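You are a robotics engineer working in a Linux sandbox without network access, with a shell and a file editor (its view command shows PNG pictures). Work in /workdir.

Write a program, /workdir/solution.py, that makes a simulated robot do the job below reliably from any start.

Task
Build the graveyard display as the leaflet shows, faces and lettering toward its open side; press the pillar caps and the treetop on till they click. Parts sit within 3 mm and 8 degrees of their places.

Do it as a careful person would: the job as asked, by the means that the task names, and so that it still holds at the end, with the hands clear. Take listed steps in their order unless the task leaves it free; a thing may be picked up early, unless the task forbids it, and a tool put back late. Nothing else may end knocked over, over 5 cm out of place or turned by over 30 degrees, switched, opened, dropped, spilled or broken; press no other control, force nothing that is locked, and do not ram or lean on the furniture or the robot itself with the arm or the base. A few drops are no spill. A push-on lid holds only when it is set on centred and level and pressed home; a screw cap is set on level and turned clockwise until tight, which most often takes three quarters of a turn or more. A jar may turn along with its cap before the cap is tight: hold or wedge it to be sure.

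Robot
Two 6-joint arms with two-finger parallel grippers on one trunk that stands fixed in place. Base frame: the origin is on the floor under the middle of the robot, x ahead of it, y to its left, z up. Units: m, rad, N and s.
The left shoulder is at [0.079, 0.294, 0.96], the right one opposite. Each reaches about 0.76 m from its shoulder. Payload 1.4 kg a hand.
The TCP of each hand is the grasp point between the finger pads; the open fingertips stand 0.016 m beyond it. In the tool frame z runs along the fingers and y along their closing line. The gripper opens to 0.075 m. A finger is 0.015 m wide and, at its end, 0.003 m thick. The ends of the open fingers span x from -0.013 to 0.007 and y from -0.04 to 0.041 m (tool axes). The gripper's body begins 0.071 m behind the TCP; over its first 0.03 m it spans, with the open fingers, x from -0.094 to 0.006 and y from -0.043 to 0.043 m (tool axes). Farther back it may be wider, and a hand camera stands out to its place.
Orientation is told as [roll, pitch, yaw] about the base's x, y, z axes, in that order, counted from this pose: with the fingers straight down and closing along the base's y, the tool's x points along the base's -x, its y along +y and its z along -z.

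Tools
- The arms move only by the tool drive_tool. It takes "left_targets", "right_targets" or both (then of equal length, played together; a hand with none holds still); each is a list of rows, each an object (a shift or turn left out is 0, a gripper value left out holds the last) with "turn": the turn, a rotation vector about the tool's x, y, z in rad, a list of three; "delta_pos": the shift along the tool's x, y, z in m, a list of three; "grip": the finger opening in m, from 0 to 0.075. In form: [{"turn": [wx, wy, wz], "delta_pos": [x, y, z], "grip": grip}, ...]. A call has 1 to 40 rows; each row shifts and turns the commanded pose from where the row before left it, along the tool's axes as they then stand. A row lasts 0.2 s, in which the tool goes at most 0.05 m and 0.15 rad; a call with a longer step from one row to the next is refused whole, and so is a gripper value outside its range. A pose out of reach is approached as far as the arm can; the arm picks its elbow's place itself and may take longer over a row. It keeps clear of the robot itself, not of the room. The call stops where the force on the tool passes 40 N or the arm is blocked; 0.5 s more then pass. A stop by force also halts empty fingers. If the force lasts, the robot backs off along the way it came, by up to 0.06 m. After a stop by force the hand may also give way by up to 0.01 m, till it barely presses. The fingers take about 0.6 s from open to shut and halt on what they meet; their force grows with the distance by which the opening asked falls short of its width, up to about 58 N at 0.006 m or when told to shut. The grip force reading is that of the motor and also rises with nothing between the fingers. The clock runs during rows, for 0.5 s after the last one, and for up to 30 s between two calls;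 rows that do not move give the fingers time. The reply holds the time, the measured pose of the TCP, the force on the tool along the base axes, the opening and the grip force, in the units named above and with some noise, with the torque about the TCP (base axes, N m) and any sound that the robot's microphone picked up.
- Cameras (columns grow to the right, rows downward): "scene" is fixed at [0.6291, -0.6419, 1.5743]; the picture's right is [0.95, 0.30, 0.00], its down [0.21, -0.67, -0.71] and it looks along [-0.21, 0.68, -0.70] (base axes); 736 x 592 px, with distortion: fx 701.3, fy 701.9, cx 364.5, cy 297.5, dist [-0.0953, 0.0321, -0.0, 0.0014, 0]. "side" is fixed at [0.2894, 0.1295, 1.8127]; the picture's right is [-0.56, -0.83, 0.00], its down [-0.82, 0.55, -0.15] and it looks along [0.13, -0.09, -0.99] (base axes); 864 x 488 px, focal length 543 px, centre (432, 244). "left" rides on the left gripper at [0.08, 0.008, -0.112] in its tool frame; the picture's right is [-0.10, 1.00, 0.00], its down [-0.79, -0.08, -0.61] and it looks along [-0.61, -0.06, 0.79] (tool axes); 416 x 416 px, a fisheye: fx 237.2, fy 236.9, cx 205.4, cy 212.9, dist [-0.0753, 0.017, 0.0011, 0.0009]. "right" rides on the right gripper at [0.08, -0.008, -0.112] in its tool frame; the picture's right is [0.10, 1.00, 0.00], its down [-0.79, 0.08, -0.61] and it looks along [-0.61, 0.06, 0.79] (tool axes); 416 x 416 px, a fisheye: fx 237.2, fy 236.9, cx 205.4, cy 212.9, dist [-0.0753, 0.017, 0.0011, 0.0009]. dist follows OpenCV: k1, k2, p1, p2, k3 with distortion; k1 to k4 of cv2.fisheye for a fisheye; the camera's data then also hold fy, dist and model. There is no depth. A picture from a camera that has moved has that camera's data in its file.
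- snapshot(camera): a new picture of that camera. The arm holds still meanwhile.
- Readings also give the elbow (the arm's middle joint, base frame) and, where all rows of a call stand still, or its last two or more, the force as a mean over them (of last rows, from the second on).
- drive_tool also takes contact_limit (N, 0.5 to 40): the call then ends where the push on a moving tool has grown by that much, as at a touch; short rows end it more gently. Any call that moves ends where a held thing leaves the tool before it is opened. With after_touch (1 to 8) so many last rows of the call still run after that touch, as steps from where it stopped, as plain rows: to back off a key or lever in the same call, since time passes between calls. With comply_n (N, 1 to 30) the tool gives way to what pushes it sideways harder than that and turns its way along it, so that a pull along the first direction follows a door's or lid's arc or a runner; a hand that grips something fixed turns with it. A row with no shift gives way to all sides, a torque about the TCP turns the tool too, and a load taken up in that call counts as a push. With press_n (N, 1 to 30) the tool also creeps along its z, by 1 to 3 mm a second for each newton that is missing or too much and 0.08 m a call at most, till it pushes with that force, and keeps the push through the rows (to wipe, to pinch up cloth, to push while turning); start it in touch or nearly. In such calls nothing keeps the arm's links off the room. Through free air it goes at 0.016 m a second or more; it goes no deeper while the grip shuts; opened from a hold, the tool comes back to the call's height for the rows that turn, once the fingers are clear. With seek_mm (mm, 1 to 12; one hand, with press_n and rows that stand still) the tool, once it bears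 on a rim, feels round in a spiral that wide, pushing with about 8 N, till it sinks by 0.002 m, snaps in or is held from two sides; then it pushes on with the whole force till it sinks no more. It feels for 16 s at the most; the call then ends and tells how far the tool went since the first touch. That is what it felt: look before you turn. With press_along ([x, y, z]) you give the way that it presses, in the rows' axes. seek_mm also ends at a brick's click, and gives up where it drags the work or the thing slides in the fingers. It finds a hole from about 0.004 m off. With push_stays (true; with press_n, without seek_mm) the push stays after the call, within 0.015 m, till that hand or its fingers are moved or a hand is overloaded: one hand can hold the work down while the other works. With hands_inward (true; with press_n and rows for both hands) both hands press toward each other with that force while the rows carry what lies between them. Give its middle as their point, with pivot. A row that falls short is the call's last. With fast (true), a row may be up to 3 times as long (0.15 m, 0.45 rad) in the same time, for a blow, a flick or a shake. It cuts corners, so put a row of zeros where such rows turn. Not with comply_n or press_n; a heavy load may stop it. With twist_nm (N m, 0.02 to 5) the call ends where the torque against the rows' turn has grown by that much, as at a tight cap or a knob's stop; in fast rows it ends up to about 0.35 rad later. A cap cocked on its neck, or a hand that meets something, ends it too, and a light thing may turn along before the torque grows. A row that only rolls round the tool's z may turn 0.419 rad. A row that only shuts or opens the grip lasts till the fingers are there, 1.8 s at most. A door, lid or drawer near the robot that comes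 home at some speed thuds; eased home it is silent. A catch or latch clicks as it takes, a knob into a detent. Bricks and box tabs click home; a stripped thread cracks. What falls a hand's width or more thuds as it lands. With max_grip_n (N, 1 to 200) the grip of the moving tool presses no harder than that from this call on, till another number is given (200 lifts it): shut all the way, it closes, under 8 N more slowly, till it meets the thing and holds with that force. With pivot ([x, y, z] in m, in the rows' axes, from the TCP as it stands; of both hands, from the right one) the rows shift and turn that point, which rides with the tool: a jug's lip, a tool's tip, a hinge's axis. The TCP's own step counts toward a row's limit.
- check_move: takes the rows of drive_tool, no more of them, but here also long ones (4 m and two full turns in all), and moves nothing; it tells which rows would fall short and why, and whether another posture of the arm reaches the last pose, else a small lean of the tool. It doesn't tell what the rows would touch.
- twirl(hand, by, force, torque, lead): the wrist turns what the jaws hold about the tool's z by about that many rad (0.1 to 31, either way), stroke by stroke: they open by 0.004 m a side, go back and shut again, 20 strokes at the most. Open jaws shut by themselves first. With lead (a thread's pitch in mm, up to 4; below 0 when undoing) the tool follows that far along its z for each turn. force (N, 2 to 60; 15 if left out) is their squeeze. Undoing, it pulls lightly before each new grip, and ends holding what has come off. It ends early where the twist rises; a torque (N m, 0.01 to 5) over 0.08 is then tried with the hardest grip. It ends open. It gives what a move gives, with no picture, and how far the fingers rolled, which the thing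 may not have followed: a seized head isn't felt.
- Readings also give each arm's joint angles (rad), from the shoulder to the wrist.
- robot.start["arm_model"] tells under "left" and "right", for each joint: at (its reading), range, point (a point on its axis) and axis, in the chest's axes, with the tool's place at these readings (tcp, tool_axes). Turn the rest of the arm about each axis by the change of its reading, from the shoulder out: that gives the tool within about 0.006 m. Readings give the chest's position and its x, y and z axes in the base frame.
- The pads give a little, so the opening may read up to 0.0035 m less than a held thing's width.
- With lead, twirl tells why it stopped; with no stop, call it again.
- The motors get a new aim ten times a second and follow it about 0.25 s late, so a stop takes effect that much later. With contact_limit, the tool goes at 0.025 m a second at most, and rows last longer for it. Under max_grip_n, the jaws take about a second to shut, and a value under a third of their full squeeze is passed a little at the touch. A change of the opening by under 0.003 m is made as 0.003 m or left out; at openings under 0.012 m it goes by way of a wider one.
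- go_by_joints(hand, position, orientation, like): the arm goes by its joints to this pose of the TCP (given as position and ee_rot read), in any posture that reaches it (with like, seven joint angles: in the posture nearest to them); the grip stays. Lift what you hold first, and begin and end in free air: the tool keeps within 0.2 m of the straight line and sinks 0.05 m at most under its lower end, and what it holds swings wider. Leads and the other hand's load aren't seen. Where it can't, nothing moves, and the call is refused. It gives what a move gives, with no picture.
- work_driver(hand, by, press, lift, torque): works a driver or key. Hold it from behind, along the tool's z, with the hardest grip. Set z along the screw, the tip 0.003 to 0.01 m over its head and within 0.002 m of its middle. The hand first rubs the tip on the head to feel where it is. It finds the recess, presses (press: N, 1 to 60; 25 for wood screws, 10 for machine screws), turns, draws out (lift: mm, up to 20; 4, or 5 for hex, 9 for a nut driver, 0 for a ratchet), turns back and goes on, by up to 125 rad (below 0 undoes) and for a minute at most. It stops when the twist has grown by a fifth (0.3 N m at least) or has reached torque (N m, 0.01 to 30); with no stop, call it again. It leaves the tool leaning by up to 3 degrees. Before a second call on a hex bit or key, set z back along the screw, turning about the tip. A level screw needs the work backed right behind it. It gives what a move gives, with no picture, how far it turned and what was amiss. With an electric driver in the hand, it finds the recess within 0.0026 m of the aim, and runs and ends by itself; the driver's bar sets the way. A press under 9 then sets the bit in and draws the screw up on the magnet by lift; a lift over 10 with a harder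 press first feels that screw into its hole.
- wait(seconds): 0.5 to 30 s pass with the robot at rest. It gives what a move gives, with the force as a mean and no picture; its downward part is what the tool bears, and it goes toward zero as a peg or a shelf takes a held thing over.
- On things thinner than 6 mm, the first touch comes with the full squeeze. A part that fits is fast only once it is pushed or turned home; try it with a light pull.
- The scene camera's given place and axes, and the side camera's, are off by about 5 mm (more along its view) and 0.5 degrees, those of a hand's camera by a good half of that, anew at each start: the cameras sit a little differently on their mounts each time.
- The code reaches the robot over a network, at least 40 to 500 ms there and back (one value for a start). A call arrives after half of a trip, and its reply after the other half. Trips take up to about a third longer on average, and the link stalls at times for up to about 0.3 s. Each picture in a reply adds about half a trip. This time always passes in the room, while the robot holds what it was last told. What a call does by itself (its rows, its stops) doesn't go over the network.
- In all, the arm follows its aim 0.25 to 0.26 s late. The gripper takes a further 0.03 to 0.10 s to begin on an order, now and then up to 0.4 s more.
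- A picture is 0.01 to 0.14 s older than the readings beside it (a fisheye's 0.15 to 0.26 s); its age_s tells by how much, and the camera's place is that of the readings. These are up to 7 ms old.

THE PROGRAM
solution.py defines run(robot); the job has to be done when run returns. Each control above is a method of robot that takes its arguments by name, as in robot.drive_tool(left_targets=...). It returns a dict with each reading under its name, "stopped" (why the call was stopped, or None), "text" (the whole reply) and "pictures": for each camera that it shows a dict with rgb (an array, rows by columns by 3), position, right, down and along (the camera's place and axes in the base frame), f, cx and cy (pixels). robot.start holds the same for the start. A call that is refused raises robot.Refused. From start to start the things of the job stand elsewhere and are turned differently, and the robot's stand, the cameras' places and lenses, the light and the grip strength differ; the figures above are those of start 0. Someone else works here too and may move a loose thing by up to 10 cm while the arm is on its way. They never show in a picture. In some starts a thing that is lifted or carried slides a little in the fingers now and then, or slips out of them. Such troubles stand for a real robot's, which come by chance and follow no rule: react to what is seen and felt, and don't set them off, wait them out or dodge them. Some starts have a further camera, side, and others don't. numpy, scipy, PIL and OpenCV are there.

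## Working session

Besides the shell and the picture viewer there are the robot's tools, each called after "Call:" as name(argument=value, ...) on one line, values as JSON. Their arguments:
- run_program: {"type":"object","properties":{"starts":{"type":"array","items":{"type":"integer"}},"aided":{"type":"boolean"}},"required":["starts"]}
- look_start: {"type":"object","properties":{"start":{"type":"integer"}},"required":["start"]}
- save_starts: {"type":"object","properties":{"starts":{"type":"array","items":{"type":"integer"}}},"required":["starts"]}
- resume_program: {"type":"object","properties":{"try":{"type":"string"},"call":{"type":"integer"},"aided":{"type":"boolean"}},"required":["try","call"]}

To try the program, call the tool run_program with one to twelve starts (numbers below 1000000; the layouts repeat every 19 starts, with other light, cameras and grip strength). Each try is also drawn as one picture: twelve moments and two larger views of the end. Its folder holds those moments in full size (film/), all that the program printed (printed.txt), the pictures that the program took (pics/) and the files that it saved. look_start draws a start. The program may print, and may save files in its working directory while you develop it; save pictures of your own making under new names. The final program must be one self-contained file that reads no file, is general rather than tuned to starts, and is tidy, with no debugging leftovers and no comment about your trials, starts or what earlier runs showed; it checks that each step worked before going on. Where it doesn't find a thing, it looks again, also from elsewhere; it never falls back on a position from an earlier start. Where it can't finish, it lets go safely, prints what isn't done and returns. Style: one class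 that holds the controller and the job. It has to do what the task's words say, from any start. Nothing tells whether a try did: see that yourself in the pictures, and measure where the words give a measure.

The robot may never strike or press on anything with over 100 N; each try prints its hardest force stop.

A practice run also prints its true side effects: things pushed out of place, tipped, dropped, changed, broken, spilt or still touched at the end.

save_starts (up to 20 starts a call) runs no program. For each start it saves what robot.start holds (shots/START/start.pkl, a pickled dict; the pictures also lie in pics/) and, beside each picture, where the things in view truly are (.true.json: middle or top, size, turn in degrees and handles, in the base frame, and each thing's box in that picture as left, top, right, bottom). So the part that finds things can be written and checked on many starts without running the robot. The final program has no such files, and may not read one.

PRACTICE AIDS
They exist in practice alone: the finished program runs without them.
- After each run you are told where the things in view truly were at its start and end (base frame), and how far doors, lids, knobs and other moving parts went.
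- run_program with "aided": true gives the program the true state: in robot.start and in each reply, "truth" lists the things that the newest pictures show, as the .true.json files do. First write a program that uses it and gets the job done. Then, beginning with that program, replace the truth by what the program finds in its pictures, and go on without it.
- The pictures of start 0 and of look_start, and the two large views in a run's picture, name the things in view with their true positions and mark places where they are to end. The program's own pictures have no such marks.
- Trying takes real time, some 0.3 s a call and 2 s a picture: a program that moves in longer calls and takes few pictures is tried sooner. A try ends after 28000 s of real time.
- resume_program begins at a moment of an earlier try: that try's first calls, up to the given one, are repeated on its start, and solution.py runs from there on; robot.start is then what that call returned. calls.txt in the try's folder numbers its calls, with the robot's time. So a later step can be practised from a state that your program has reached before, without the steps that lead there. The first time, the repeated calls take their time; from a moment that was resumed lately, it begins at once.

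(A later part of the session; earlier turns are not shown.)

```bash
cd /workdir && cat src/d_grasps.py src/e_core.py
```

```text
# ---------------------------------------------------------------- room for the arm

def row_of_balls(start, end, radius, count):
    return np.c_[np.linspace(start, end, count), np.full(count, radius)] * MM


def finger_balls(fine):
    """Balls (x, y, z, radius) that cover the finger on the tool's +y side when the hand is shut."""
    tip, stem = hand_shape(1, 0).solids[:2]
    groups = [(skin(model([tip]), 0.0035 if fine else 0.01), 0), (skin(model([stem]), 0.009 if fine else 0.02), 1.5 * MM)]
    return np.vstack([np.c_[points, np.full(len(points), radius)] for points, radius in groups]
                     + [row_of_balls((-70, y, -67), (-96, y, -67), 6, 4) for y in (8, 20)])


FINGER_BALLS = {fine: finger_balls(fine) for fine in (False, True)}
PALM_BALLS = np.vstack([row_of_balls((-2, y, -81), (-88, y, -81), 12, 6) for y in (-34, -12, 12, 34)]
                       + [row_of_balls((-44, 0, -100), (-44, 0, -175), 32, 4), row_of_balls((-82, 0, -98), (0, 0, 0), 18, 1)])
LINK_BALLS = [(1, row_of_balls((0, 0, 130), (0, 0, 264), 42, 4)), (2, row_of_balls((-55, 0, 30), (-60, 0, 245), 38, 7)),
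              (3, row_of_balls((0, 0, 40), (-62, 0, 68), 43, 2))]


def hand_balls(sides, gap, fine):
    """Balls that cover the hand, with the camera as it sits on the given sides, in the tool's frame."""
    finger = FINGER_BALLS[fine] + [0, gap / 2, 0, 0]
    cameras = [row_of_balls((-10, 0, -112), (75, 8 * side, -121), 8, 9) for side in sides]
    cameras += [row_of_balls((88.5, 9 * side, -123), (0, 0, 0), 17, 1) for side in sides]
    return np.vstack([finger, finger * [1, -1, 1, 1], PALM_BALLS] + cameras)


def carried(places, balls):
    """The middles of the balls for each of many poses, as x, y and z tables."""
    rows = np.moveaxis(places[:, :3], 1, 0).astype(np.float32)
    return rows @ np.c_[balls[:, :3], np.ones(len(balls))].T.astype(np.float32)


def make_obstacle(shape, place, margin=0.0):
    solids = moved(shape.solids, place)
    lows, highs = (np.array([pick(part.corners, 0) for part in solids]) for pick in (np.min, np.max))
    return Record(solids=solids, lows=lows, highs=highs, margin=margin)


def clearance(middles, radii, obstacles, horizon=0.02):
    """For each row of balls, the least room between them and the obstacles, up to a horizon."""
    room = np.full(middles.shape[1], horizon)
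    low, high = (middles - radii).min(2), (middles + radii).max(2)
    for obstacle in obstacles:
        reach = horizon + obstacle.margin
        start, end = obstacle.lows.min(0)[:, None] - reach, obstacle.highs.max(0)[:, None] + reach
        rows = np.flatnonzero(np.all((high > start) & (low < end), 0))
        if not len(rows):
            continue
        near = middles[:, rows]
        row, ball = np.nonzero(np.all((near + radii > start[..., None]) & (near - radii < end[..., None]), 0))
        points = near[:, row, ball]
        gaps = np.full(len(row), reach)
        for part, start, end in zip(obstacle.solids, obstacle.lows, obstacle.highs):
            boxed = np.maximum(start[:, None] - points, points - end[:, None]).max(0) - radii[ball]
            close = np.flatnonzero(boxed < gaps)
            outside = (part.normals @ points[:, close] - part.offsets[:, None]).max(0) - radii[ball[close]]
            gaps[close] = np.minimum(gaps[close], np.maximum(outside, boxed[close]))
        np.minimum.at(room, rows[row], gaps - obstacle.margin)
    return room


# ---------------------------------------------------------------- grasps

PAD_SPOTS = np.array([(-0.5, 0, 10.5), (-2, 0, 4)]) * MM
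OPENING = 9 * MM
STAND_OFF = 45 * MM
FENCE_LEANS = (0, -12, 12, -22, 22, -32, 32, -42, 42)


def grasp_table(kind):
    """All ways to pinch a kind, by family and variant. Any variant of a family leaves the thing held alike."""
    if kind.grasps:
        return kind.grasps
    leans = FENCE_LEANS if kind.name == "fence" else (0,)
    variants = np.array([(2 * np.pi * k / kind.turns, lean * DEG) for k in range(kind.turns) for lean in leans])
    spins = np.array([pose(rotation=rot_z(spin)) for spin in variants[:, 0]])
    families = []
    for middle, yaw, width in kind.pinches:
        yaws = np.arange(0, 360, 15) if yaw is None else np.arange(yaw, yaw + 360, 90 if kind.turns == 4 else 180)
        for closing in yaws[yaws - yaws[0] < 360 / kind.turns]:
            for tilt in np.arange(-180, 180, 10):
                for spot in PAD_SPOTS:
                    attitude = hand_turn((closing - 90) * DEG, tilt * DEG)
                    tools = [pose(np.multiply(middle, MM), rot_x(lean * DEG) @ attitude) @ pose(-spot) for lean in leans]
                    families.append((tools, width * MM, spot))
    tools = spins @ np.tile([family[0] for family in families], (1, kind.turns, 1, 1))
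    widths, spots = (np.array([family[k] for family in families]) for k in (1, 2))
    openings = widths[:, None] + OPENING + 0.024 * np.abs(np.sin(variants[:, 1]))
    costs = np.zeros(openings.shape) + np.abs(variants[:, 1]) / (8 * DEG)
    own = [make_obstacle(kind.bulk, np.eye(4))]
    for width in np.unique(widths):
        rows = np.flatnonzero(widths == width)
        for gap, back, needed in ((width + OPENING, 0, 1.5), (width + OPENING, 0.012, 1.5), (width + OPENING, 0.026, 1.5),
                                  (width, 0, -1.6)):
            balls = hand_balls((-1, 1), gap, True)
            room = clearance(carried(tools[rows, 0] @ pose((0, 0, -back)), balls), balls[:, 3], own, 0.002)
            costs[rows[room < needed * MM]] = np.inf
    kept = np.isfinite(costs[:, 0])
    held = spins @ tools[:, :1]
    costs += 8 * np.abs(held[:, :1, 0, 3] + (held[:, :1, :3, :3] @ spots[:, None, :, None])[..., 0, 0])
    kind.grasps = Record(tools=tools[kept], held=held[kept], openings=openings[kept], costs=costs[kept],
                         widths=widths[kept], spots=spots[kept], leaning=variants[:, 1] != 0)
    return kind.grasps


def resting(shape, rotation, x, y, floor=TABLE):
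    """The pose of a shape that is turned so and lies on a floor with its middle over x, y."""
    middle = rotation @ shape.middle
    return pose((x - middle[0], y - middle[1], floor - (shape.corners @ rotation[2]).min()), rotation)


def turned_up(up):
    """The least turn that makes this direction point up."""
    axis = np.cross(up, UP)
    return turn(np.arccos(np.clip(up[2], -1, 1)) * (axis / norm(axis) if norm(axis) > 1e-6 else X))


# ---------------------------------------------------------------- the controller and the job

class Builder:
    """Builds the graveyard display. One filter estimates the arms' flaws and the places of all things."""

    def __init__(self, robot):
        self.robot = robot
        self.covariance = np.zeros((0, 0))
        self.frames = []
        self.things = []
        self.plinth = self.rack = None
        self.seated = {}
        self.reserved = []
        self.chance = np.random.default_rng(0)
        self.arms = [self.add_arm("left", 1), self.add_arm("right", -1)]
        self.read(robot.start)

    # ------------------------------------------------------------ estimation

    def add_state(self, covariance):
        first = len(self.covariance)
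        self.covariance = block_diag(self.covariance, covariance)
        return slice(first, len(self.covariance))

    def add_frame(self, parent, place, spreads):
        frame = Record(slot=self.add_state(np.diag(np.square(spreads))), parent=parent, place=place)
        self.frames.append(frame)
        return frame

    def add_arm(self, name, side):
        start = self.robot.start
        angles = np.array(start[name + "_joint angles"])[JOINT_READINGS]
        arm = Record(slot=self.add_state(np.diag(FLAW_SPREADS ** 2)), name=name, side=side, flaws=FLAW_MEANS.copy(),
                     angles=angles, command=angles, doubt=0.3, way=np.zeros(6), bias=np.zeros(3), held=None,
                     lens=make_lens(start["pictures"][name]), cast=np.ones(3), parked=False, pinch=None)
        arm.root = self.add_frame(None, nudged(arm_root(side), np.array([0, 0, 0, 0, -0.011, 0])),
                                  [1 * MM, 1 * MM, 3 * MM, 0.007, 0.007, 0.001])
        arm.camera = self.add_frame(arm, CAMERA_MOUNTS[side], [3.5 * MM, 3.5 * MM, 4.5 * MM, 0.005, 0.005, 0.005])
        return arm

    def add_thing(self, kind, place, spreads):
        thing = self.add_frame(None, place, spreads)
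        thing.kind, thing.shape, thing.lost = kind, kind.shape, False
        self.things.append(thing)
        return thing

    def locate(self, frame):
        """The pose of a frame (of an arm: its tool) in the room, and how it depends on the filter's state."""
        if frame is None:
            return np.eye(4), np.zeros((6, len(self.covariance)))
        if hasattr(frame, "angles"):
            table = flaw_table(frame.side, frame.angles, frame.way)
            joints = arm_frames(frame.side, frame.angles + table @ frame.flaws)
            parent, local, own = frame.root, joints[6], arm_jacobian(frame.side, joints) @ table
        else:
            parent, local, own = frame.parent, frame.place, np.eye(6)
        base, jacobian = self.locate(parent)
        place = base @ local
        jacobian = lever(place[:3, 3] - base[:3, 3]) @ jacobian
        jacobian[:, frame.slot] = both(base[:3, :3]) @ own
        return place, jacobian

    def where(self, frame):
        return self.locate(frame)[0]

    def relate(self, origin, frame):
        """Like locate, but as seen from another frame."""
        base, base_jacobian = self.locate(origin)
        place, jacobian = self.locate(frame)
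        return (inverse(base) @ place,
                both(base[:3, :3].T) @ (jacobian - lever(place[:3, 3] - base[:3, 3]) @ base_jacobian))

    def attach(self, thing, parent):
        thing.place, jacobian = self.relate(parent, thing)
        thing.parent = parent
        self.covariance[thing.slot] = jacobian @ self.covariance
        self.covariance[:, thing.slot] = self.covariance @ jacobian.T

    def loosen(self, thing, spreads, about=None):
        """Allow that a thing has moved by so much (mm and degrees), turning about a point in its parent's frame."""
        back = lever(np.zeros(3) if about is None else thing.place[:3, 3] - about)
        self.covariance[thing.slot, thing.slot] += back @ np.diag(np.square(np.multiply(spreads, UNITS))) @ back.T

    def reset(self, thing, parent, place, spreads, about=None):
        thing.parent, thing.place, thing.lost = parent, place, False
        self.covariance[thing.slot] = self.covariance[:, thing.slot] = 0
        self.loosen(thing, spreads, about)

    def fuse(self, sightings):
        """Take in sightings: each gives evidence on the pose of a frame as seen from its origin."""
        information = block_diag(*[s.information for s in sightings])
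        total = np.zeros(len(self.covariance))
        for _ in range(3):
            relations = [self.relate(s.origin, s.frame) for s in sightings]
            jacobian = np.vstack([r[1] for r in relations])
            pull = np.concatenate([s.pull + s.information @ difference(s.place, r[0])
                                   for s, r in zip(sightings, relations)])
            shared = self.covariance @ jacobian.T
            gain = shared @ np.linalg.inv(np.eye(len(pull)) + information @ jacobian @ shared)
            step = gain @ (pull + information @ jacobian @ total) - total
            total += step
            for arm in self.arms:
                arm.flaws += step[arm.slot]
            for frame in self.frames:
                frame.place = nudged(frame.place, step[frame.slot])
            if np.abs(step).max() < 0.003:
                break
        self.covariance -= gain @ information @ shared.T
        self.covariance = (self.covariance + self.covariance.T) / 2

    # ------------------------------------------------------------ readings and motion

    def read(self, reply):
        for arm in self.arms:
            name = arm.name + "_"
            angles = np.array(reply[name + "joint angles"])[JOINT_READINGS]
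            arm.position = np.array(reply[name + "position"]) - arm_root(arm.side)[:3, 3]
            frames = arm_frames(arm.side, angles)
            slope = arm_jacobian(arm.side, frames)[:3]
            angles = angles + slope.T @ np.linalg.solve(slope @ slope.T + 0.01 * np.eye(3),
                                                        arm.position - arm.bias - frames[6, :3, 3])
            change = angles - arm.angles
            if np.abs(change).max() > 0.003 or norm(slope @ change) > 0.4 * MM:
                arm.way = np.where(np.abs(change) > 0.003, np.sign(change), arm.way)
                arm.angles = angles
                self.wander(arm, np.exp(-norm(change) / 0.6))
            arm.gap = reply[name + "finger_gap"]
            arm.squeeze = reply[name + "grip_force"]
            arm.force = np.array(reply.get(name + "mean force") or reply[name + "ft_force"])

    def wander(self, arm, kept):
        own = slice(arm.slot.start, arm.slot.start + 6)
        arm.flaws[:6] *= kept
        self.covariance[own] *= kept
        self.covariance[:, own] *= kept
        self.covariance[own, own] += np.diag((1 - kept * kept) * FLAW_SPREADS[:6] ** 2)

    def readings_for(self, arm, tool, way):
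        """The joint readings at which the tool truly has this pose."""
        q = solve_arm(arm.side, inverse(arm.root.place) @ tool)[0]
        return q - flaw_table(arm.side, q - arm.flaws[6:12], way) @ arm.flaws

    def send(self, arm, commands, grip=None, **options):
        """Drive through commanded joint angles, one row each."""
        poses = [arm_frames(arm.side, q)[6] for q in [arm.command] + list(commands)]
        steps = [inverse(a) @ b for a, b in zip(poses, poses[1:])]
        rows = [{"delta_pos": step[:3, 3].round(7).tolist(), "turn": turn_vector(step[:3, :3]).round(7).tolist()}
                for step in steps]
        if grip is not None:
            rows[0]["grip"] = float(grip)
        reply = self.robot.drive_tool(**{arm.name + "_targets": rows}, **options)
        arm.command = commands[-1]
        self.read(reply)
        return reply

    def follow(self, arm, path, rest=0, **options):
        """Move along joint readings, one row each, leading each joint by its friction."""
        way = np.sign(arm.command - arm.angles)
        commands, before, run = [], arm.angles, np.zeros(6)
        for i, q in enumerate(path):
            ahead = path[min(i + 2, len(path) - 1)] - before
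            way = np.where(np.abs(ahead) > 0.002, np.sign(ahead), way)
            run = np.where(way * (q - before) >= 0, run, 0) + q - before
            commands.append(q + way * JOINT_LAG)
            before = q
        commands = self.paced(arm, commands) + commands[-1:] * rest
        for first in range(0, len(commands), 40):
            reply = self.send(arm, commands[first:first + 40], **options)
            self.note("reply", reply)
            if reply["stopped"] or "out of reach" in reply["text"]:
                arm.command, arm.doubt = arm.angles + arm.way * JOINT_LAG, 1.0
                return reply
        arm.command = arm.command + arm.doubt * (np.abs(run) > 0.04) * (arm.angles - path[-1])
        arm.doubt = max(0.15, 0.6 * arm.doubt)
        return reply

    @staticmethod
    def paced(arm, commands):
        """The commands, with others put in where a step is too long for a row."""
        out = [arm.command]
        for q in commands:
            start = out[-1]
            for count in range(1, 99):
                between = np.linspace(start, q, count + 1)
                poses = [arm_frames(arm.side, b)[6] for b in between]
                steps = np.array([difference(a, b) for a, b in zip(poses, poses[1:])])
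                if np.linalg.norm(steps[:, :3], axis=1).max() < 0.045 and np.linalg.norm(steps[:, 3:], axis=1).max() < 0.14:
                    break
            out += list(between[1:])
        return out[1:]

    def swing(self, arm, tool, rest=0, **options):
        """Move the tool to a pose, all joints evenly."""
        goal = self.readings_for(arm, tool, np.zeros(6))
        goal = self.readings_for(arm, tool, np.sign(goal - arm.angles))
        return self.follow(arm, [goal], rest, **options)

    def glide(self, arm, tool, rows=4, rest=0, **options):
        """Move the tool to a pose in a straight line, easing in."""
        start = self.where(arm)
        step = difference(tool, start)
        way = np.sign(self.readings_for(arm, tool, arm.way) - arm.angles)
        shares = np.sin(np.linspace(0, np.pi / 2, rows + 1)[1:])
        return self.follow(arm, [self.readings_for(arm, nudged(start, k * step), way) for k in shares], rest, **options)

    def set_grip(self, arm, gap, **options):
        return self.send(arm, [arm.command], grip=gap, **options)

    # ------------------------------------------------------------ seeing

    def snapshot(self, arm):
        picture = self.robot.snapshot(camera=arm.name)["pictures"][arm.name]
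        tool = inverse(arm_root(arm.side)) @ given_pose(picture) @ inverse(CAMERA_MOUNTS[arm.side])
        arm.angles, arm.bias = solve_arm(arm.side, tool)[0], arm.position - tool[:3, 3]
        view = Record(arm=arm, lens=arm.lens, image=picture["rgb"].astype(np.float32), pose=self.where(arm.camera),
                      cast=arm.cast, usable=arm.lens.usable.copy())
        palm = draw(arm.lens, [Record(shape=PALM, place=inverse(arm.camera.place))], (0, 0, *view.usable.shape), False)
        view.usable &= cv2.dilate((palm[1][0] > 0).astype(np.uint8), np.ones((15, 15))) == 0
        return view

    def study_hand(self, arm):
        """Find how the camera sits on the hand from the fingers in its picture."""
        view = self.snapshot(arm)
        place = inverse(arm.camera.place)
        hand = Record(shape=hand_shape(arm.side, arm.gap), place=place,
                      prior=(place, np.diag(np.array([0.004] * 3 + [0.005] * 3) ** -2)))
        copy = match(view, [hand], (40, 150, 390, 370), [5, 5, 4, 3, 2, 2, 1, 1, 0, 0, 0])
        self.fuse([sighting(arm.camera, arm, hand.evidence, np.diag(np.array([0.5 * MM] * 3 + [0.003] * 3) ** 2))])
        return view, copy

    def fit(self, view, thing):
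        """Fit one thing's model to a view, starting from what the filter expects."""
        arm, lens = view.arm, view.lens
        place, jacobian = self.relate(arm.camera, thing)
        spread = jacobian @ self.covariance @ jacobian.T + np.diag(np.array([0.3 * MM] * 3 + [0.003] * 3) ** 2)
        corners = apply(place, thing.shape.frame)
        values, vectors = np.linalg.eigh(spread)
        doubt = max(np.abs(to_pixels(lens, apply(nudged(place, v), thing.shape.frame)) - to_pixels(lens, corners)).mean()
                    for v in (vectors * np.sqrt(values)).T)
        box = pixel_box(lens, corners, 8 + 4 * min(doubt, 8))
        if box is None:
            return None
        own = list(thing.shape.solids)
        scenery = []
        for other in self.things:
            if other.parent is thing:
                own += moved(other.shape.solids, other.place)
            elif other is not thing:
                seen = inverse(view.pose) @ self.where(other)
                if pixel_box(lens, apply(seen, other.shape.frame), 0, box):
                    scenery += moved(other.shape.solids, seen)
        body = Record(shape=model(moved(own, np.eye(4))), place=place, prior=(place, np.linalg.inv(4 * spread)))
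        bodies = [body, Record(shape=hand_shape(arm.side, arm.gap), place=inverse(arm.camera.place), prior=None)]
        if scenery:
            bodies.append(Record(shape=model(scenery), place=np.eye(4), prior=None))
        levels = [level for level in (8, 8, 6, 6, 4, 4, 3, 2, 2, 1.5) if level < 2.5 * doubt] + [1, 0.5, 0, 0]
        copy = match(view, bodies, box, levels)
        mine = (copy.spread.get(1, 0) > 0.3) & view.usable[box[1]:box[3], box[0]:box[2]]
        if mine.sum() < 30:
            return None
        found = sighting(arm.camera, thing, body.evidence, model_spread(thing, body.place))
        found.misfit = float(np.mean(np.log1p(copy.misfit[mine] / 6)))
        found.copy, found.pixels = copy, int(mine.sum())
        step = difference(body.place, place)
        found.surprise = float(np.sqrt(step @ np.linalg.solve(spread, step)))
        return found

    def look(self, arm, things):
        view = self.snapshot(arm)
        results = []
        for thing in things:
            view.pose = self.where(arm.camera)
            found = self.fit(view, thing)
            if found and found.misfit < 0.6:
                self.fuse([found])
            results.append(found)
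        return view, results

    def track(self, view, thing, slack, about=None):
        """Update a thing's pose from a view, allowing for a move by the slack if need be. Tells whether it is there."""
        view.pose = self.where(view.arm.camera)
        found = self.fit(view, thing)
        if found and (found.misfit > 0.4 or found.surprise > 4.5):
            self.loosen(thing, slack, about)
            found = self.fit(view, thing)
        self.note("track", view, thing, found)
        if found and found.misfit < 0.6:
            self.fuse([found])
            return True
        return False

    def note(self, *what):
        pass
```

```bash
cd /workdir && cat src/f_plan.py src/g_handle.py
```

```text
    # ------------------------------------------------------------ planning

    def obstacles(self, without=()):
        """All that an arm must keep clear of, but for the table's top and the other arm."""
        out = [make_obstacle(BEAM, np.eye(4), 0.02)]
        if self.rack:
            out.append(make_obstacle(FURNITURE, self.where(self.rack), 0.005))
        return out + [make_obstacle(thing.kind.bulk, self.where(thing), 0.005 if thing.kind.name == "leaflet" else 0.0)
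                      for thing in self.things if thing not in without and not thing.lost]

    def other(self, arm):
        return self.arms[arm is self.arms[0]]

    def arm_obstacle(self, arm):
        middles, radii = self.arm_balls(arm, self.posture(arm)[None], arm.gap, False)
        corners = middles[:, 0].T[:, None] + radii[:, None, None] * np.vstack([np.eye(3), -np.eye(3)])
        return make_obstacle(model([solid(corners.reshape(-1, 3) / MM, "hand")]), np.eye(4), 0.03)

    @staticmethod
    def posture(arm):
        return arm.angles + flaw_table(arm.side, arm.angles, arm.way) @ arm.flaws

    @staticmethod
    def arm_balls(arm, postures, gap, fine, load=None):
        frames = arm.root.place @ arm_frames(arm.side, postures)
        groups = LINK_BALLS + [(6, hand_balls([arm.side], gap, fine))]
        if load is not None:
            groups.append((6, np.c_[load, np.zeros(len(load))]))
        return (np.concatenate([carried(frames[:, link], balls) for link, balls in groups], 2),
                np.concatenate([balls[:, 3] for _, balls in groups]).astype(np.float32))

    def room_for(self, arm, postures, gap, obstacles, fine=True, load=None, horizon=0.012):
        """The room that the arm has in each posture. The fingertips may come closer to the table than to things."""
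        middles, radii = self.arm_balls(arm, postures, gap, fine, load)
        over_table = (middles[2] - radii - TABLE + np.where(radii > 0, 0, 4 * MM * fine)).min(1)
        from_root = (np.hypot(*(middles[:2, :, 13:] - arm.root.place[:2, 3, None, None])) - radii[13:] - 0.085).min(1)
        return np.min([over_table, from_root, clearance(middles, radii, obstacles, horizon)], 0)

    @staticmethod
    def strain(arm, tools):
        """Postures for tool poses, and a cost that grows without bound toward the ends of the arm's range."""
        postures, spare = solve_arm(arm.side, inverse(arm.root.place) @ tools)
        margin = np.minimum(postures - JOINT_LOW - np.maximum(arm.flaws[6:12], 0),
                            JOINT_HIGH - postures + np.minimum(arm.flaws[6:12], 0)).min(-1)
        with np.errstate(divide="ignore"):
            cost = 0.05 / np.maximum(margin - 0.03, 0) + 0.08 / np.sqrt(np.maximum(spare - 0.5 * MM, 0))
        return postures, cost

    def make_station(self, grasps, place, care=1.0, extra=0.0, source=False):
        """A pose at which a thing is taken up or put down, with hopeful costs of all grasps of both arms there."""
        tools = place @ grasps.tools
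        hopeful = (np.abs((place @ grasps.held)[..., 2, 1]) < 0.3) & (tools[..., 2, 2] < -0.15) & (source | ~grasps.leaning)
        tools = tools[hopeful]
        lowest = np.min([tools[:, 2] @ point - radius for point, radius in (
            ((0.0885, 0, -0.123, 1), 0.02), ((-0.097, 0, -0.065, 1), 0.008), ((0, 0, 0.015, 1), 0))], 0)
        shared = (grasps.costs[hopeful] + extra + care * 2.5 * (1 + tools[:, 2, 2]) + np.where(lowest < TABLE, np.inf, 0)
                  + 12 * np.abs((place @ grasps.held)[..., 2, 1][hopeful]))
        costs = np.full((2,) + hopeful.shape, np.inf, np.float32)
        for row, arm in zip(costs, self.arms):
            row[hopeful] = shared + care * self.strain(arm, tools)[1]
        return Record(place=place, costs=costs, checked=np.isinf(costs), best=costs.min(2), settles=None)

    def check_station(self, station, grasps, index, beyond, obstacles):
        """Replace the most promising hopeful costs of one arm at a station by true ones."""
        arm = self.arms[index]
        promise = np.where(station.checked[index], np.inf, station.costs[index] + beyond[:, None]).ravel()
        chosen = np.argsort(promise)[:40]
        families, variants = np.unravel_index(chosen[np.isfinite(promise[chosen])], grasps.costs.shape)
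        for opening in np.unique(grasps.openings[families, variants]):
            at = tuple(k[grasps.openings[families, variants] == opening] for k in (families, variants))
            tools = station.place @ grasps.tools[at]
            ways = [tools] + [way for k in (0.4, 1) for way in (tools @ pose(-Z * k * STAND_OFF), pose(Z * k * STAND_OFF) @ tools)]
            postures, strain = self.strain(arm, np.array(ways))
            room = self.room_for(arm, postures.reshape(-1, 6), opening, obstacles).reshape(len(ways), -1).min(0)
            with np.errstate(divide="ignore"):
                station.costs[index][at] += 3 * MM / np.maximum(room - 0.7 * MM, 0) - 0.26 + 0.2 * (strain.max(0) - strain[0])
            station.checked[index][at] = True
        station.best = station.costs.min(2)

    def free_spots(self, thing, obstacles):
        """Roomy spots on the table: one near each arm and one between them."""
        grid = np.stack(np.meshgrid(np.arange(-0.08, 0.48, 0.01), np.arange(-0.205, 0.05, 0.01), [0.008]), -1)
        points = apply(self.where(self.rack), grid.reshape(-1, 3))
        room = clearance(points.T[..., None], np.zeros(1), obstacles + self.reserved, 0.07) - thing.shape.radius
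        spots = []
        for wish in ((0.42, 0.2), (0.42, -0.2), (0.38, 0.0)):
            score = np.where(room > 0.008, room - 0.2 * np.linalg.norm(points[:, :2] - wish, axis=1), -np.inf)
            for spot in spots:
                score[np.linalg.norm(points[:, :2] - spot, axis=1) < 0.05] = -np.inf
            if np.isfinite(score.max()):
                spots.append(points[score.argmax(), :2])
        return spots

    def stopovers(self, thing, grasps, obstacles):
        """Stations on the table where the thing can be set down and taken anew."""
        kind, stations = thing.kind, []
        now = self.where(thing)[2, :3]
        ups = [] if kind.name == "fence" else [Z, now] if now[2] < 0.9 and thing.parent is None else [Z]
        if now[2] < -0.5 or thing is self.arms[0].held or thing is self.arms[1].held:
            ups += kind.rests[1:] if ups else []
        for x, y in self.free_spots(thing, obstacles):
            for up in ups:
                for yaw in np.arange(0, 360 / kind.turns if up is Z else 360, 30) * DEG:
                    stations.append(self.make_station(grasps, resting(thing.shape, rot_z(yaw) @ turned_up(up), x, y), 0.5))
                if up is Z and now[2] < 0.5 and kind.rights:
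                    upright = stations[-1]
                    for yaw in np.arange(0, 360, 30) * DEG:
                        for lean in np.array([X, Y][:1 if kind.turns == ROUND else 2]) * kind.rights * DEG:
                            stations.append(self.make_station(grasps, resting(thing.shape, rot_z(yaw) @ turn(lean), x, y), 0.5, 1.0))
                            stations[-1].settles = upright
        return stations

    def plan(self, thing, goals, direct=True, grasps=None):
        """The first move of the cheapest way to bring a thing to one of the goal poses, or None."""
        grasps = grasps or grasp_table(thing.kind)
        obstacles = self.obstacles([thing])
        source = self.make_station(grasps, self.where(thing), 0.5, source=True)
        ends = [self.make_station(grasps, goal) for goal in goals]
        move = self.cheapest(grasps, source, [], ends, True, obstacles) if direct else None
        if move is None or move.cost > 7:
            stops = self.stopovers(thing, grasps, obstacles)
            move = self.cheapest(grasps, source, stops, ends, direct, obstacles) or move
        return move

    def cheapest(self, grasps, source, stops, ends, direct, obstacles):
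        for _ in range(60):
            layers = [(ends, np.zeros(len(ends)))]
            onward = [np.min([end.best for end in ends], 0)]
            for _ in range(3 if stops else 0):
                layers.append((stops, np.array([((stop.settles or stop).best + onward[-1]).min() + 2 for stop in stops])))
                onward.append(np.min([stop.best + value for stop, value in zip(*layers[-1])], 0))
            totals = [(source.best + cost).min() if direct or level else np.inf for level, cost in enumerate(onward)]
            if not np.isfinite(min(totals)):
                return None
            station, moves, sure = source, [], True
            for level in range(int(np.argmin(totals)), -1, -1):
                index, family = np.unravel_index((station.best + onward[level]).argmin(), station.best.shape)
                stations, values = layers[level]
                target = stations[np.argmin([other.best[index, family] for other in stations] + values)]
                taking, putting = (s.costs[index, family].argmin() for s in (station, target))
                moves.append(Record(arm=self.arms[index], cost=min(totals), final=level == 0, width=grasps.widths[family],
                                    spot=grasps.spots[family], grasp=grasps.tools[family, taking],
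                                    held=grasps.held[family, taking], opening=grasps.openings[family, taking],
                                    leaning=grasps.leaning[taking], goal=target.place,
                                    tool=target.place @ grasps.tools[family, putting]))
                for one, variant, beyond in ((station, taking, onward[level]), (target, putting, station.best)):
                    if not one.checked[index, family, variant]:
                        sure = False
                        self.check_station(one, grasps, index, beyond[index], obstacles)
                station = target.settles or target
            if sure:
                return moves[0]
        return None

    def route(self, arm, goal, gap):
        """Postures that lead to the goal posture clear of everything, or None."""
        obstacles, start = self.obstacles([arm.held]) + [self.arm_obstacle(self.other(arm))], self.posture(arm)
        load = apply(arm.held.place, arm.held.kind.points) if arm.held else None
        weights = np.array([0.5, 0.5, 0.4, 0.25, 0.2, 0.08])

        def room(postures):
            return self.room_for(arm, postures, gap, obstacles, False, load, 0.03)

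        share, lift, fold = self.chance.random((3, 90, 1))
        share = np.clip(2 * share - 0.5, 0, 1)
        nodes = (start + share * (goal - start) + lift ** 2 * [0, -0.9, 0, 0, 0, 0]
                 + (1.3 * fold - 0.3) * lift * [0, -0.4, 0.9, -0.6, 0, 0])
        nodes[60:] += self.chance.normal(size=(30, 6)) * [0.2, 0.1, 0.1, 0.3, 0.3, 0.4]
        nodes = np.clip(nodes, JOINT_LOW + 0.12, JOINT_HIGH - 0.12)
        nodes = np.vstack([start, goal, nodes[room(nodes) > 0.02]])
        at_ends = room(nodes[:2])
        lengths = np.linalg.norm((nodes[:, None] - nodes) * weights, axis=-1)
        costs, checked = lengths + 0.04, set()
        for _ in range(150):
            total, before = shortest_path(costs, indices=1, return_predecessors=True)
            if total[0] > 100:
                return None
            path = [0]
            while path[-1] != 1:
                path.append(before[path[-1]])
            legs = [leg for leg in zip(path, path[1:]) if leg not in checked]
            if not legs:
                return nodes[path]
            for a, b in legs:
                postures = np.linspace(nodes[a], nodes[b], int(lengths[a, b] / 0.012) + 2)
                from_ends = np.linalg.norm((postures[:, None] - nodes[:2]) * weights, axis=-1)
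                wanted = np.minimum(0.028, (at_ends + 0.35 * from_ends).min(1))
                lack = np.max(wanted - room(postures))
                costs[a, b] = costs[b, a] = costs[a, b] + (1000 if lack > max(0.3 * at_ends.min(), 0.002) + 0.003 else 15 * max(lack, 0))
                checked |= {(a, b), (b, a)}
        return None

    # ------------------------------------------------------------ handling

    def travel(self, arm, tool, gap=None, rest=0):
        """Bring the tool to a pose by a clear route, setting the fingers on the way."""
        goal = solve_arm(arm.side, inverse(arm.root.place) @ tool)[0]
        postures = self.route(arm, goal, arm.gap if gap is None else gap)
        if postures is None:
            raise RuntimeError("no clear route")
        path, before = [], arm.angles
        for posture in postures[1:]:
            q = posture - arm.flaws[6:12]
            q = posture - flaw_table(arm.side, q, np.sign(q - before)) @ arm.flaws
            rows = int(np.max(np.abs(q - before) / [0.05, 0.06, 0.07, 0.1, 0.1, 0.1])) + 2
            path += [before + (q - before) * (0.5 - 0.5 * np.cos(np.pi * k / rows)) for k in range(1, rows + 1)]
            before = q
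        arm.parked = False
        self.follow(arm, path, rest, **({} if gap is None else {"grip": gap}))
        if norm(self.where(arm)[:3, 3] - tool[:3, 3]) > 0.012:
            raise RuntimeError("the arm did not get through")

    def park(self, arm):
        if not arm.parked:
            self.travel(arm, pose((0.28, 0.45 * arm.side, 0.98), hand_turn(0, 15 * DEG)))
            arm.parked = True

    def take(self, thing, move):
        """Pinch a thing as the move says and lift it."""
        arm = move.arm
        self.park(self.other(arm))
        expected = self.where(thing)
        self.travel(arm, expected @ move.grasp @ pose(-Z * STAND_OFF), move.opening, 3)
        self.loosen(thing, (0.5, 0.5, 0, 0, 0, 1))
        if not self.track(self.snapshot(arm), thing, (6, 6, 0.3, 0.5, 0.5, 10)):
            thing.lost = True
            raise RuntimeError(f"the {thing.kind.name} is not where it was")
        tool = self.where(thing) @ move.grasp
        for _ in range(3):
            self.glide(arm, tool @ pose(-Z * 0.55 * STAND_OFF), 2)
            self.glide(arm, tool, 5, 1)
            if norm(self.where(arm)[:3, 3] - tool[:3, 3]) < 2 * MM:
                break
        self.note("landed", difference(self.where(arm), tool))
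        self.set_grip(arm, 0)
        self.note("grip", arm, move)
        if not -4.5 * MM < arm.gap - move.width < (12 if move.leaning else 4) * MM:
            self.release(arm, move.opening)
            raise RuntimeError(f"the fingers did not get the {thing.kind.name}")
        middle = apply(inverse(self.where(arm)) @ self.where(thing) @ move.held, move.spot) * [1, 0, 1]
        self.reset(thing, arm, shifted(inverse(move.held), middle - move.spot), (0.6, 0.4, 0.5, 1, 1.5, 1.5), middle)
        arm.held, arm.pinch = thing, middle
        self.glide(arm, shifted(self.where(arm), Z * STAND_OFF), 4)

    def release(self, arm, gap):
        """Let go and draw the hand back along its fingers."""
        if arm.held:
            self.attach(arm.held, None)
            arm.held = None
        self.set_grip(arm, gap)
        self.glide(arm, self.where(arm) @ pose(-Z * STAND_OFF), 4, 3)

    def track_held(self, view):
        arm = view.arm
        self.loosen(arm.held, (0.15, 0.03, 0.15, 0.1, 0.3, 0.1), arm.pinch)
        return self.track(view, arm.held, (3, 0.3, 4, 1, 8, 2), arm.pinch)

    def put_down(self, thing, move):
        """Set the held thing on the table."""
        arm = move.arm
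        goal = move.tool @ inverse(move.held)
        self.travel(arm, shifted(goal, Z * 0.03) @ inverse(thing.place), rest=3)
        self.track_held(self.snapshot(arm))
        self.glide(arm, shifted(goal, -Z * 0.5 * MM) @ inverse(thing.place), 5, 1)
        self.release(arm, move.opening)
        self.loosen(thing, (1.5, 1.5, 1, 3, 3, 4))
        thing.lost = not self.track(self.snapshot(arm), thing, (6, 6, 1, 5, 5, 10))

    def seat_pose(self, seat):
        """Where a seat truly is, given how the parts that carry it stand."""
        plinth = self.where(self.plinth)
        place = plinth @ seat.place
        tops = [apply(self.where(self.seated[name]), (0, 0, 0.06)) for name in seat.on]
        if tops:
            place[:2, 3] = np.mean(tops, 0)[:2]
        if len(tops) == 2:
            place[:3, :3] = rot_z(np.arctan2(*(tops[1] - tops[0])[1::-1]))
        return place

    def sight_seat(self, arm, seat):
        view = self.snapshot(arm)
        self.loosen(self.plinth, (0.15, 0.15, 0, 0, 0, 0.1))
        if not self.track(view, self.plinth, (5, 5, 0, 0, 0, 3)):
            self.plinth.lost = True
            raise RuntimeError("the plinth is not where it was")
        for name in seat.on:
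            self.loosen(self.seated[name], (0.1, 0.1, 0, 0.15, 0.15, 0.3))
            self.track(view, self.seated[name], (0.3, 0.3, 0.3, 2, 2, 2))
        self.track_held(view)

    def insert(self, thing, seat, move):
        """Lower the held thing into its seat. Where it meets the rim, lift it and try again."""
        arm = move.arm
        spin = pose(rotation=move.goal[:3, :3].T @ (move.tool @ inverse(move.held))[:3, :3])
        spin = pose(rotation=rot_z(wrap(yaw_of(move.goal) - yaw_of(self.seat_pose(seat))))) @ spin

        def tool(height, aside=np.zeros(3)):
            return shifted(self.seat_pose(seat) @ spin, aside + Z * height) @ inverse(thing.place)

        def offset():
            return self.where(thing)[:3, 3] - self.seat_pose(seat)[:3, 3]

        above = seat.depth + (18 if seat.kind.name == "fence" else 13) * MM
        self.travel(arm, tool(above + 0.02))
        aside = np.zeros(3)
        for attempt in range(24):
            self.glide(arm, tool(above), 3, 3 if attempt % 4 == 0 else 0)
            if attempt % 4 == 0:
                self.sight_seat(arm, seat)
                if attempt == 0 and norm(offset()[:2]) > 2 * MM:
                    self.glide(arm, tool(above), 3)
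            self.glide(arm, tool(max(seat.depth - 7 * MM, 0), aside), 6, 1)
            self.note("try", offset(), aside, seat, arm)
            if offset()[2] < seat.depth - 3.2 * MM:
                break
            aside = np.r_[0.4 * (aside - offset())[:2] + self.chance.normal(size=2) * min(0.05 * attempt, 0.7) * MM, 0]
        else:
            self.glide(arm, tool(above + 0.02), 3)
            raise RuntimeError(f"the {seat.name} does not go in")
        self.glide(arm, shifted(self.where(arm), -Z * (offset()[2] + 2 * MM)), 3 + int(offset()[2] / 0.008), 1)
        self.note("down", offset(), aside, seat, arm)

    def place(self, thing, seat, move):
        arm = move.arm
        self.insert(thing, seat, move)
        self.release(arm, move.width + OPENING)
        self.attach(thing, self.plinth)
        self.loosen(thing, (0.7, 0.7, 1.5, 2, 2, 2))
        view = self.snapshot(arm)
        self.track(view, self.plinth, (5, 5, 0, 0, 0, 3))
        self.track(view, thing, (3, 3, 5, 6, 6, 6))
        self.note("placed", thing, seat)
        self.seated[seat.name] = thing

    def seat_goals(self, seat):
        yaws = np.arange(0, 360, 15) * DEG if seat.kind.name == "treetop" else [0]
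        return [self.seat_pose(seat) @ pose(rotation=rot_z(yaw)) for yaw in yaws]

    def fill(self, seat):
        """Make the next move toward filling a seat."""
        loose = [thing for thing in self.things if thing.kind is seat.kind and thing not in self.seated.values()]
        for thing in sorted(loose, key=lambda thing: self.where(thing)[0, 3]):
            move = self.plan(thing, self.seat_goals(seat))
            self.note("plan", thing, seat, move)
            if move:
                self.take(thing, move)
                if move.final:
                    self.place(thing, seat, move)
                else:
                    self.put_down(thing, move)
                return
        raise RuntimeError(f"no way to bring the {seat.name} to its place")
```

```bash
cd /workdir && cat tools/dev.py tools/lab2.py tmp/t30.py tools/tile.py; ls tmp runs
```

```text
# ======================= dev harness
import pickle, os
np.set_printoptions(precision=2, suppress=True, linewidth=200)
D6 = np.array([1e3] * 3 + [1 / DEG] * 3)
def extra(r): return [l for l in r['text'].split('\n') if not (l.startswith(('left_', 'right_', 'chest', 't:', 'drive_tool t', 'wait t', 'go_by_joints t')) or 'joints allow' in l)]
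def show(im, s=4, g=0.7):
    im = (255 * (np.clip(im, 0, 255) / 255.) ** g).astype(np.uint8)[::-1, ::-1, ::-1]
    return cv2.resize(im, None, fx=s, fy=s, interpolation=cv2.INTER_CUBIC if s >= 1 else cv2.INTER_AREA)
def trio(v, c, s=3):
    b = c.box; return np.hstack([show(v.image[b[1]:b[3], b[0]:b[2]], s), show(c.painting, s), show(128 + 3 * c.error * v.usable[b[1]:b[3], b[0]:b[2], None], s, 1)])
class Tap:
    def __init__(s, robot): s.r = robot; s.start = robot.start; s.Refused = robot.Refused; s.n = 0; s.log = []; s.truth = robot.start.get('truth'); s.t = 0
    def __getattr__(s, name):
        f = getattr(s.r, name)
        def g(**k):
            r = f(**k); s.n += 1; s.t = r.get('t', s.t)
            if r.get('truth'): s.truth = r['truth']
            s.log.append((s.n, name, k, {a: b for a, b in r.items() if a != 'pictures'}))
            return r
        return g
NAMES = {'plinth': 'plinth', 'yellow': 'yellow pumpkin', 'orange': 'orange pumpkin', 'mound': 'mound', 'cross': 'cross', 'headstone': 'headstone', 'doll': 'doll', 'ghost': 'ghost', 'trunk': 'trunk', 'pillar': 'pillar', 'fence': 'fence'}
def truths(T):
    T = T['things'] if isinstance(T, dict) else T
    return [([v for k, v in NAMES.items() if k in t['name']][0], pose([*t['centre'][:2], t['centre'][2] - t['size'][2] / 2], rot_z(t['yaw'] * DEG))) for t in T]
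class Dev(Builder):
    def __init__(s, robot):
        Builder.__init__(s, Tap(robot))
    def from_truth(s):
        for k, T in truths(s.robot.truth):
            T[2, 3] = TABLE + (.004 if k in ('fence', 'cross', 'trunk') else 0)
            t = s.add_thing(KINDS[k], T, [.003, .003, .0001, .001, .001, .05] if k != 'plinth' else [.003, .003, 1e-5, 1e-4, 1e-4, .02])
            if k == 'plinth': s.plinth = t
        f = s.all('fence'); P = np.mean([t.place for t in f], 0); P = pose([*P[:2, 3], TABLE], f[0].place[:3, :3]); s.rack = s.add_thing(KINDS['rack'], P, [.002, .002, 1e-4, .001, .001, .02])
        c, t = s.all('cross')[0].place[:3, 3], s.all('trunk')[0].place[:3, 3]; d = (t - c) / norm(t - c)
        s.add_thing(KINDS['stand'], pose([*(c - .0075 * d)[:2], TABLE], rot_z(np.arctan2(d[1], d[0]))), [.002, .002, 1e-4, .001, .001, .02])
        s.add_thing(KINDS['leaflet'], P @ pose((.2, .105, 0)), [.02, .01, 1e-4, .001, .001, .03])
    def all(s, k): return [t for t in s.things if t.kind.name == k]
    def say(s, *a): print(s.robot.n, *a)
    def see(s, arm, things, tag=None):
        v, R = s.look(arm, things)
        s.say('see', arm.name, *[f'{t.kind.name} q{f.misfit:.2f} s{f.surprise:.1f}' if f else 'none' for t, f in zip(things, R)])
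        if tag:
            for t, f in zip(things, R):
                if f: b = f.copy.box; cv2.imwrite(f'{s.robot.n:03d}_{tag}_{t.kind.name.split()[0]}.png', trio(v, f.copy, min(4, 420 / max(b[2] - b[0], b[3] - b[1]))))
        return v, R
    def bearing(s, arm, p): d = np.asarray(p)[:2] - arm_root(arm.side)[:2, 3]; return np.arctan2(d[1], d[0])
    def park0(s, arm): s.swing(arm, pose([.28, .45 * arm.side, .98], hand_turn(0, .26))); arm.parked = True
    pics = True
    def note(s, what, *a):
        if what == 'track':
            v, t, f = a
            s.say(' ', t.kind.name, f'q{f.misfit:.2f} s{f.surprise:.1f}' if f else 'none', *([t.place[:3, 3] * 1e3] if t is v.arm.held else []))
            if f and s.pics: b = f.copy.box; cv2.imwrite(f'{s.robot.n:03d}_{t.kind.name.split()[0]}.png', trio(v, f.copy, min(4, 420 / max(b[2] - b[0], b[3] - b[1]))))
        elif what == 'reply':
            e = extra(a[0])
            if e or a[0]['stopped']: s.say('  !', a[0]['stopped'], e)
        elif what == 'landed': s.say('  landed', a[0] * D6)
        elif what == 'grip': s.say(f'  grip {a[0].gap*1e3:.1f} of {a[1].width*1e3:.1f}, {a[0].squeeze} N')
        elif what in ('try', 'down'): s.say(' ', what, a[0] * 1e3 - [0, 0, a[2].depth * 1e3 * (what == 'try')], 'aside', a[1][:2] * 1e3, 'F', a[3].force)
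        elif what == 'placed':
            d = difference(a[0].place, a[1].place) * D6; d[5] = wrap(d[5], 360 / a[0].kind.turns); s.say('  PLACED', a[1].name, d)
        elif what == 'plan':
            t, seat, m = a
            s.say(f'PLAN t{s.robot.t:.0f} cpu{time.process_time():.0f}', seat.name, s.where(t)[:2, 3], *([m.arm.name, f'cost {m.cost:.1f} final {m.final} tilts {np.arccos(-(s.where(t) @ m.grasp)[2,2])/DEG:.0f} {np.arccos(-m.tool[2,2])/DEG:.0f} w{m.width*1e3:.0f} z{apply(m.held,m.spot)[2]*1e3:.0f} lean {m.leaning}'] if m else ['NONE']))
        else: s.say(' ', what, *a)
    def calibrate(s, arm):
        s.swing(arm, pose([.36, .2 * arm.side, 1.03], hand_turn(0, 85 * DEG)), 3); s.study_hand(arm)
        c = s.plinth.place[:3, 3]; a = s.bearing(arm, c)
        for da, t, back, z, roll in ((0, 20, .1, .93, 0), (45, 10, .06, .88, 10), (-45, 10, .06, .88, -10), (-20, 40, .12, .87, 15), (20, 35, .12, .88, -15), (0, 0, .06, .86, 0)):
            b = a + da * DEG; T = pose([c[0] - back * np.cos(b), c[1] - back * np.sin(b), z], hand_turn(b, t * DEG) @ rot_x(roll * DEG))
            q, spare = solve_arm(arm.side, inverse(arm.root.place) @ T)
            if spare < .015 or min((q - JOINT_LOW).min(), (JOINT_HIGH - q).min()) < .1: continue
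            s.swing(arm, T, 3); s.see(arm, [s.plinth])
        s.say('flaws', arm.flaws[6:12] * 1e3, 'mount', difference(arm.camera.place, CAMERA_MOUNTS[arm.side]) * D6)
    def keep(s, tag):
        r = s.robot; s.robot = None; L = [a.lens for a in s.arms]; K = [t.kind for t in s.things]
        for a in s.arms: a.lens = a.lens.blur
        for t in s.things: t.kind = t.kind.name; t.shape = None
        P = pickle.Pickler(open(f'state_{tag}.pkl', 'wb')); P.persistent_id = lambda o: 'R' if o is Record else None; P.dump(s.__dict__); del P; s.robot = r
        for a, l in zip(s.arms, L): a.lens = l
        for t, k in zip(s.things, K): t.kind = k; t.shape = k.shape
        s.say('kept', tag)
def plain(r): return SimpleNamespace(**r.__dict__)
def restored(cls, robot, path):
    s = cls.__new__(cls); U = pickle.Unpickler(open(path, 'rb')); U.persistent_load = lambda k: Record; s.__dict__.update(U.load()); s.robot = Tap(robot)
    st = pickle.load(open('/workdir/shots/1/start.pkl', 'rb'))
    for a in s.arms: b = a.lens; a.lens = make_lens(st['pictures'][a.name]); a.lens.blur = b
    for t in s.things: t.kind = KINDS[t.kind]; t.shape = t.kind.shape
    return s
import os; os.environ['OPENBLAS_NUM_THREADS']='1'
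import sys,pickle,glob; sys.path.insert(0,'/workdir/tools')
from tile import tile
import multiprocessing as mp
exec(compile(''.join(open(f).read() for f in sorted(glob.glob('/workdir/src/[a-y]_*.py'))+['/workdir/tools/dev.py']),'all','exec'))
class Stub:
    Refused=Exception
    def __init__(s,st): s.start=pickle.load(open(f'/workdir/shots/{st}/start.pkl','rb')); s.start['truth']=None
    def snapshot(s,camera): return {'pictures':{camera:s.next}}
def replay(st,run='016'):
    S,T=pickle.load(open(f'/workdir/runs/{run}_start{st}/survey.pkl','rb')); r=Stub(st); r.start['truth']=T; s=Dev(r); s.say=lambda *a:None
    def feed(x):
        arm=s.arms[x.cam=='right']; r.next=x.picture; arm.way=x.way; arm.gap=x.gap; s.wander(arm,.3); return arm
    return s,S,feed
exec(open('/workdir/tools/lab2.py').read())
import json
def setup(st):
    r=Stub(st); T={}
    for f in sorted(glob.glob(f'shots/{st}/pics/*.true.json')):
        for t in json.load(open(f))['things']: T[t['name'],tuple(t['centre'])]=t
    r.start['truth']=list(T.values()); s=Dev(r); s.from_truth(); return s
if __name__=='__main__':
  for st in map(int,sys.argv[1:]):
    s=setup(st); print('start',st,s.plinth.place[:2,3])
    for seat in SEATS:
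        L=sorted([t for t in s.all(seat.kind.name) if t not in s.seated.values()],key=lambda t:t.place[0,3])
        if not L: continue
        t=L[0]; t0=time.process_time(); m=s.plan(t,s.seat_goals(seat)); s.note('plan',t,seat,m); t1=time.process_time()
        if m:
            a=m.arm; a.angles=solve_arm(a.side,inverse(a.root.place)@pose((0.28, 0.45 * a.side, 0.98), hand_turn(0, 15 * DEG)))[0]
            p=s.route(a,solve_arm(a.side,inverse(a.root.place)@s.where(t)@m.grasp@pose(-Z*STAND_OFF))[0],m.opening)
            print('     ',round(t1-t0,2),'route',None if p is None else len(p),round(time.process_time()-t1,2))
        s.reset(t,s.plinth,seat.place,[0]*6); s.seated[seat.name]=t
import cv2, numpy as np, sys
def tile(ims, cols, labels=None, size=None):
    if size: ims=[cv2.resize(i,size,interpolation=cv2.INTER_AREA if i.shape[1]>size[0] else cv2.INTER_CUBIC) for i in ims]
    h=max(i.shape[0] for i in ims); w=max(i.shape[1] for i in ims)
    rows=(len(ims)+cols-1)//cols
    out=np.zeros((rows*h,cols*w,3),np.uint8)
    for k,i in enumerate(ims):
        r,c=divmod(k,cols)
        if i.ndim==2: i=cv2.cvtColor(i,cv2.COLOR_GRAY2BGR)
        out[r*h:r*h+i.shape[0],c*w:c*w+i.shape[1]]=i
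        if labels: cv2.putText(out,str(labels[k]),(c*w+4,r*h+16),cv2.FONT_HERSHEY_SIMPLEX,0.55,(0,255,255),2)
    return out
if __name__=='__main__':
    out=sys.argv[1]; cols=int(sys.argv[2]); s=float(sys.argv[3])
    ims=[cv2.imread(f) for f in sys.argv[4:]]
    ims=[cv2.resize(i,None,fx=s,fy=s,interpolation=cv2.INTER_AREA if s<1 else cv2.INTER_CUBIC) for i in ims]
    cv2.imwrite(out,tile(ims,cols,[f.split('/')[-1][:-4] if 'shots' not in f else f.split('/')[1] for f in sys.argv[4:]]))
runs:
002_start1
004_start13
005_start13
006_start13
007_start13
008_start12
008_start13
009_start0
010_start0
011_start0
011_start12
011_start3
011_start5
012_start1
012_start12
012_start3
012_start4
012_start6
012_start8
013_start1
013_start12
014_start1
015_start1
016_start0
016_start1
016_start13
016_start15
016_start2
016_start5
016_start7
016_start9
017_start1

tmp:
a.png
b.png
c.png
cal.py
e1.py
e2.py
e3.py
e4.py
e5.py
e6.py
e7.py
fits.pkl
fits2.pkl
hand.pkl
hand.py
hand2.pkl
hull.npy
lay.py
lenses.pkl
mounts.pkl
plinth.pkl
rect.py
shape2_cap.pkl
shape2_doll.pkl
shape2_tree.pkl
shape_doll.pkl
shape_ghost.pkl
shape_headstone.pkl
shape_mound.pkl
shape_orange.pkl
shape_pillar.pkl
shape_rack.pkl
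shape_stand.pkl
shape_yellow.pkl
shapes.py
sv0.pkl
sv1.pkl
sv13.pkl
sv15.pkl
sv2.pkl
sv5.pkl
sv7.pkl
sv9.pkl
t1.py
t10.py
t11.py
t12.py
t13.py
t14.py
t2.py
t20.py
t21.py
t22.py
t23.py
t24.py
t25.py
t26.py
t27.py
t28.py
t29.py
t3.py
t30.py
t4.py
t5.py
t6.py
t7.py
t8.py
t9.py
treeF.pkl
v.py
v2.py
v3.py
```

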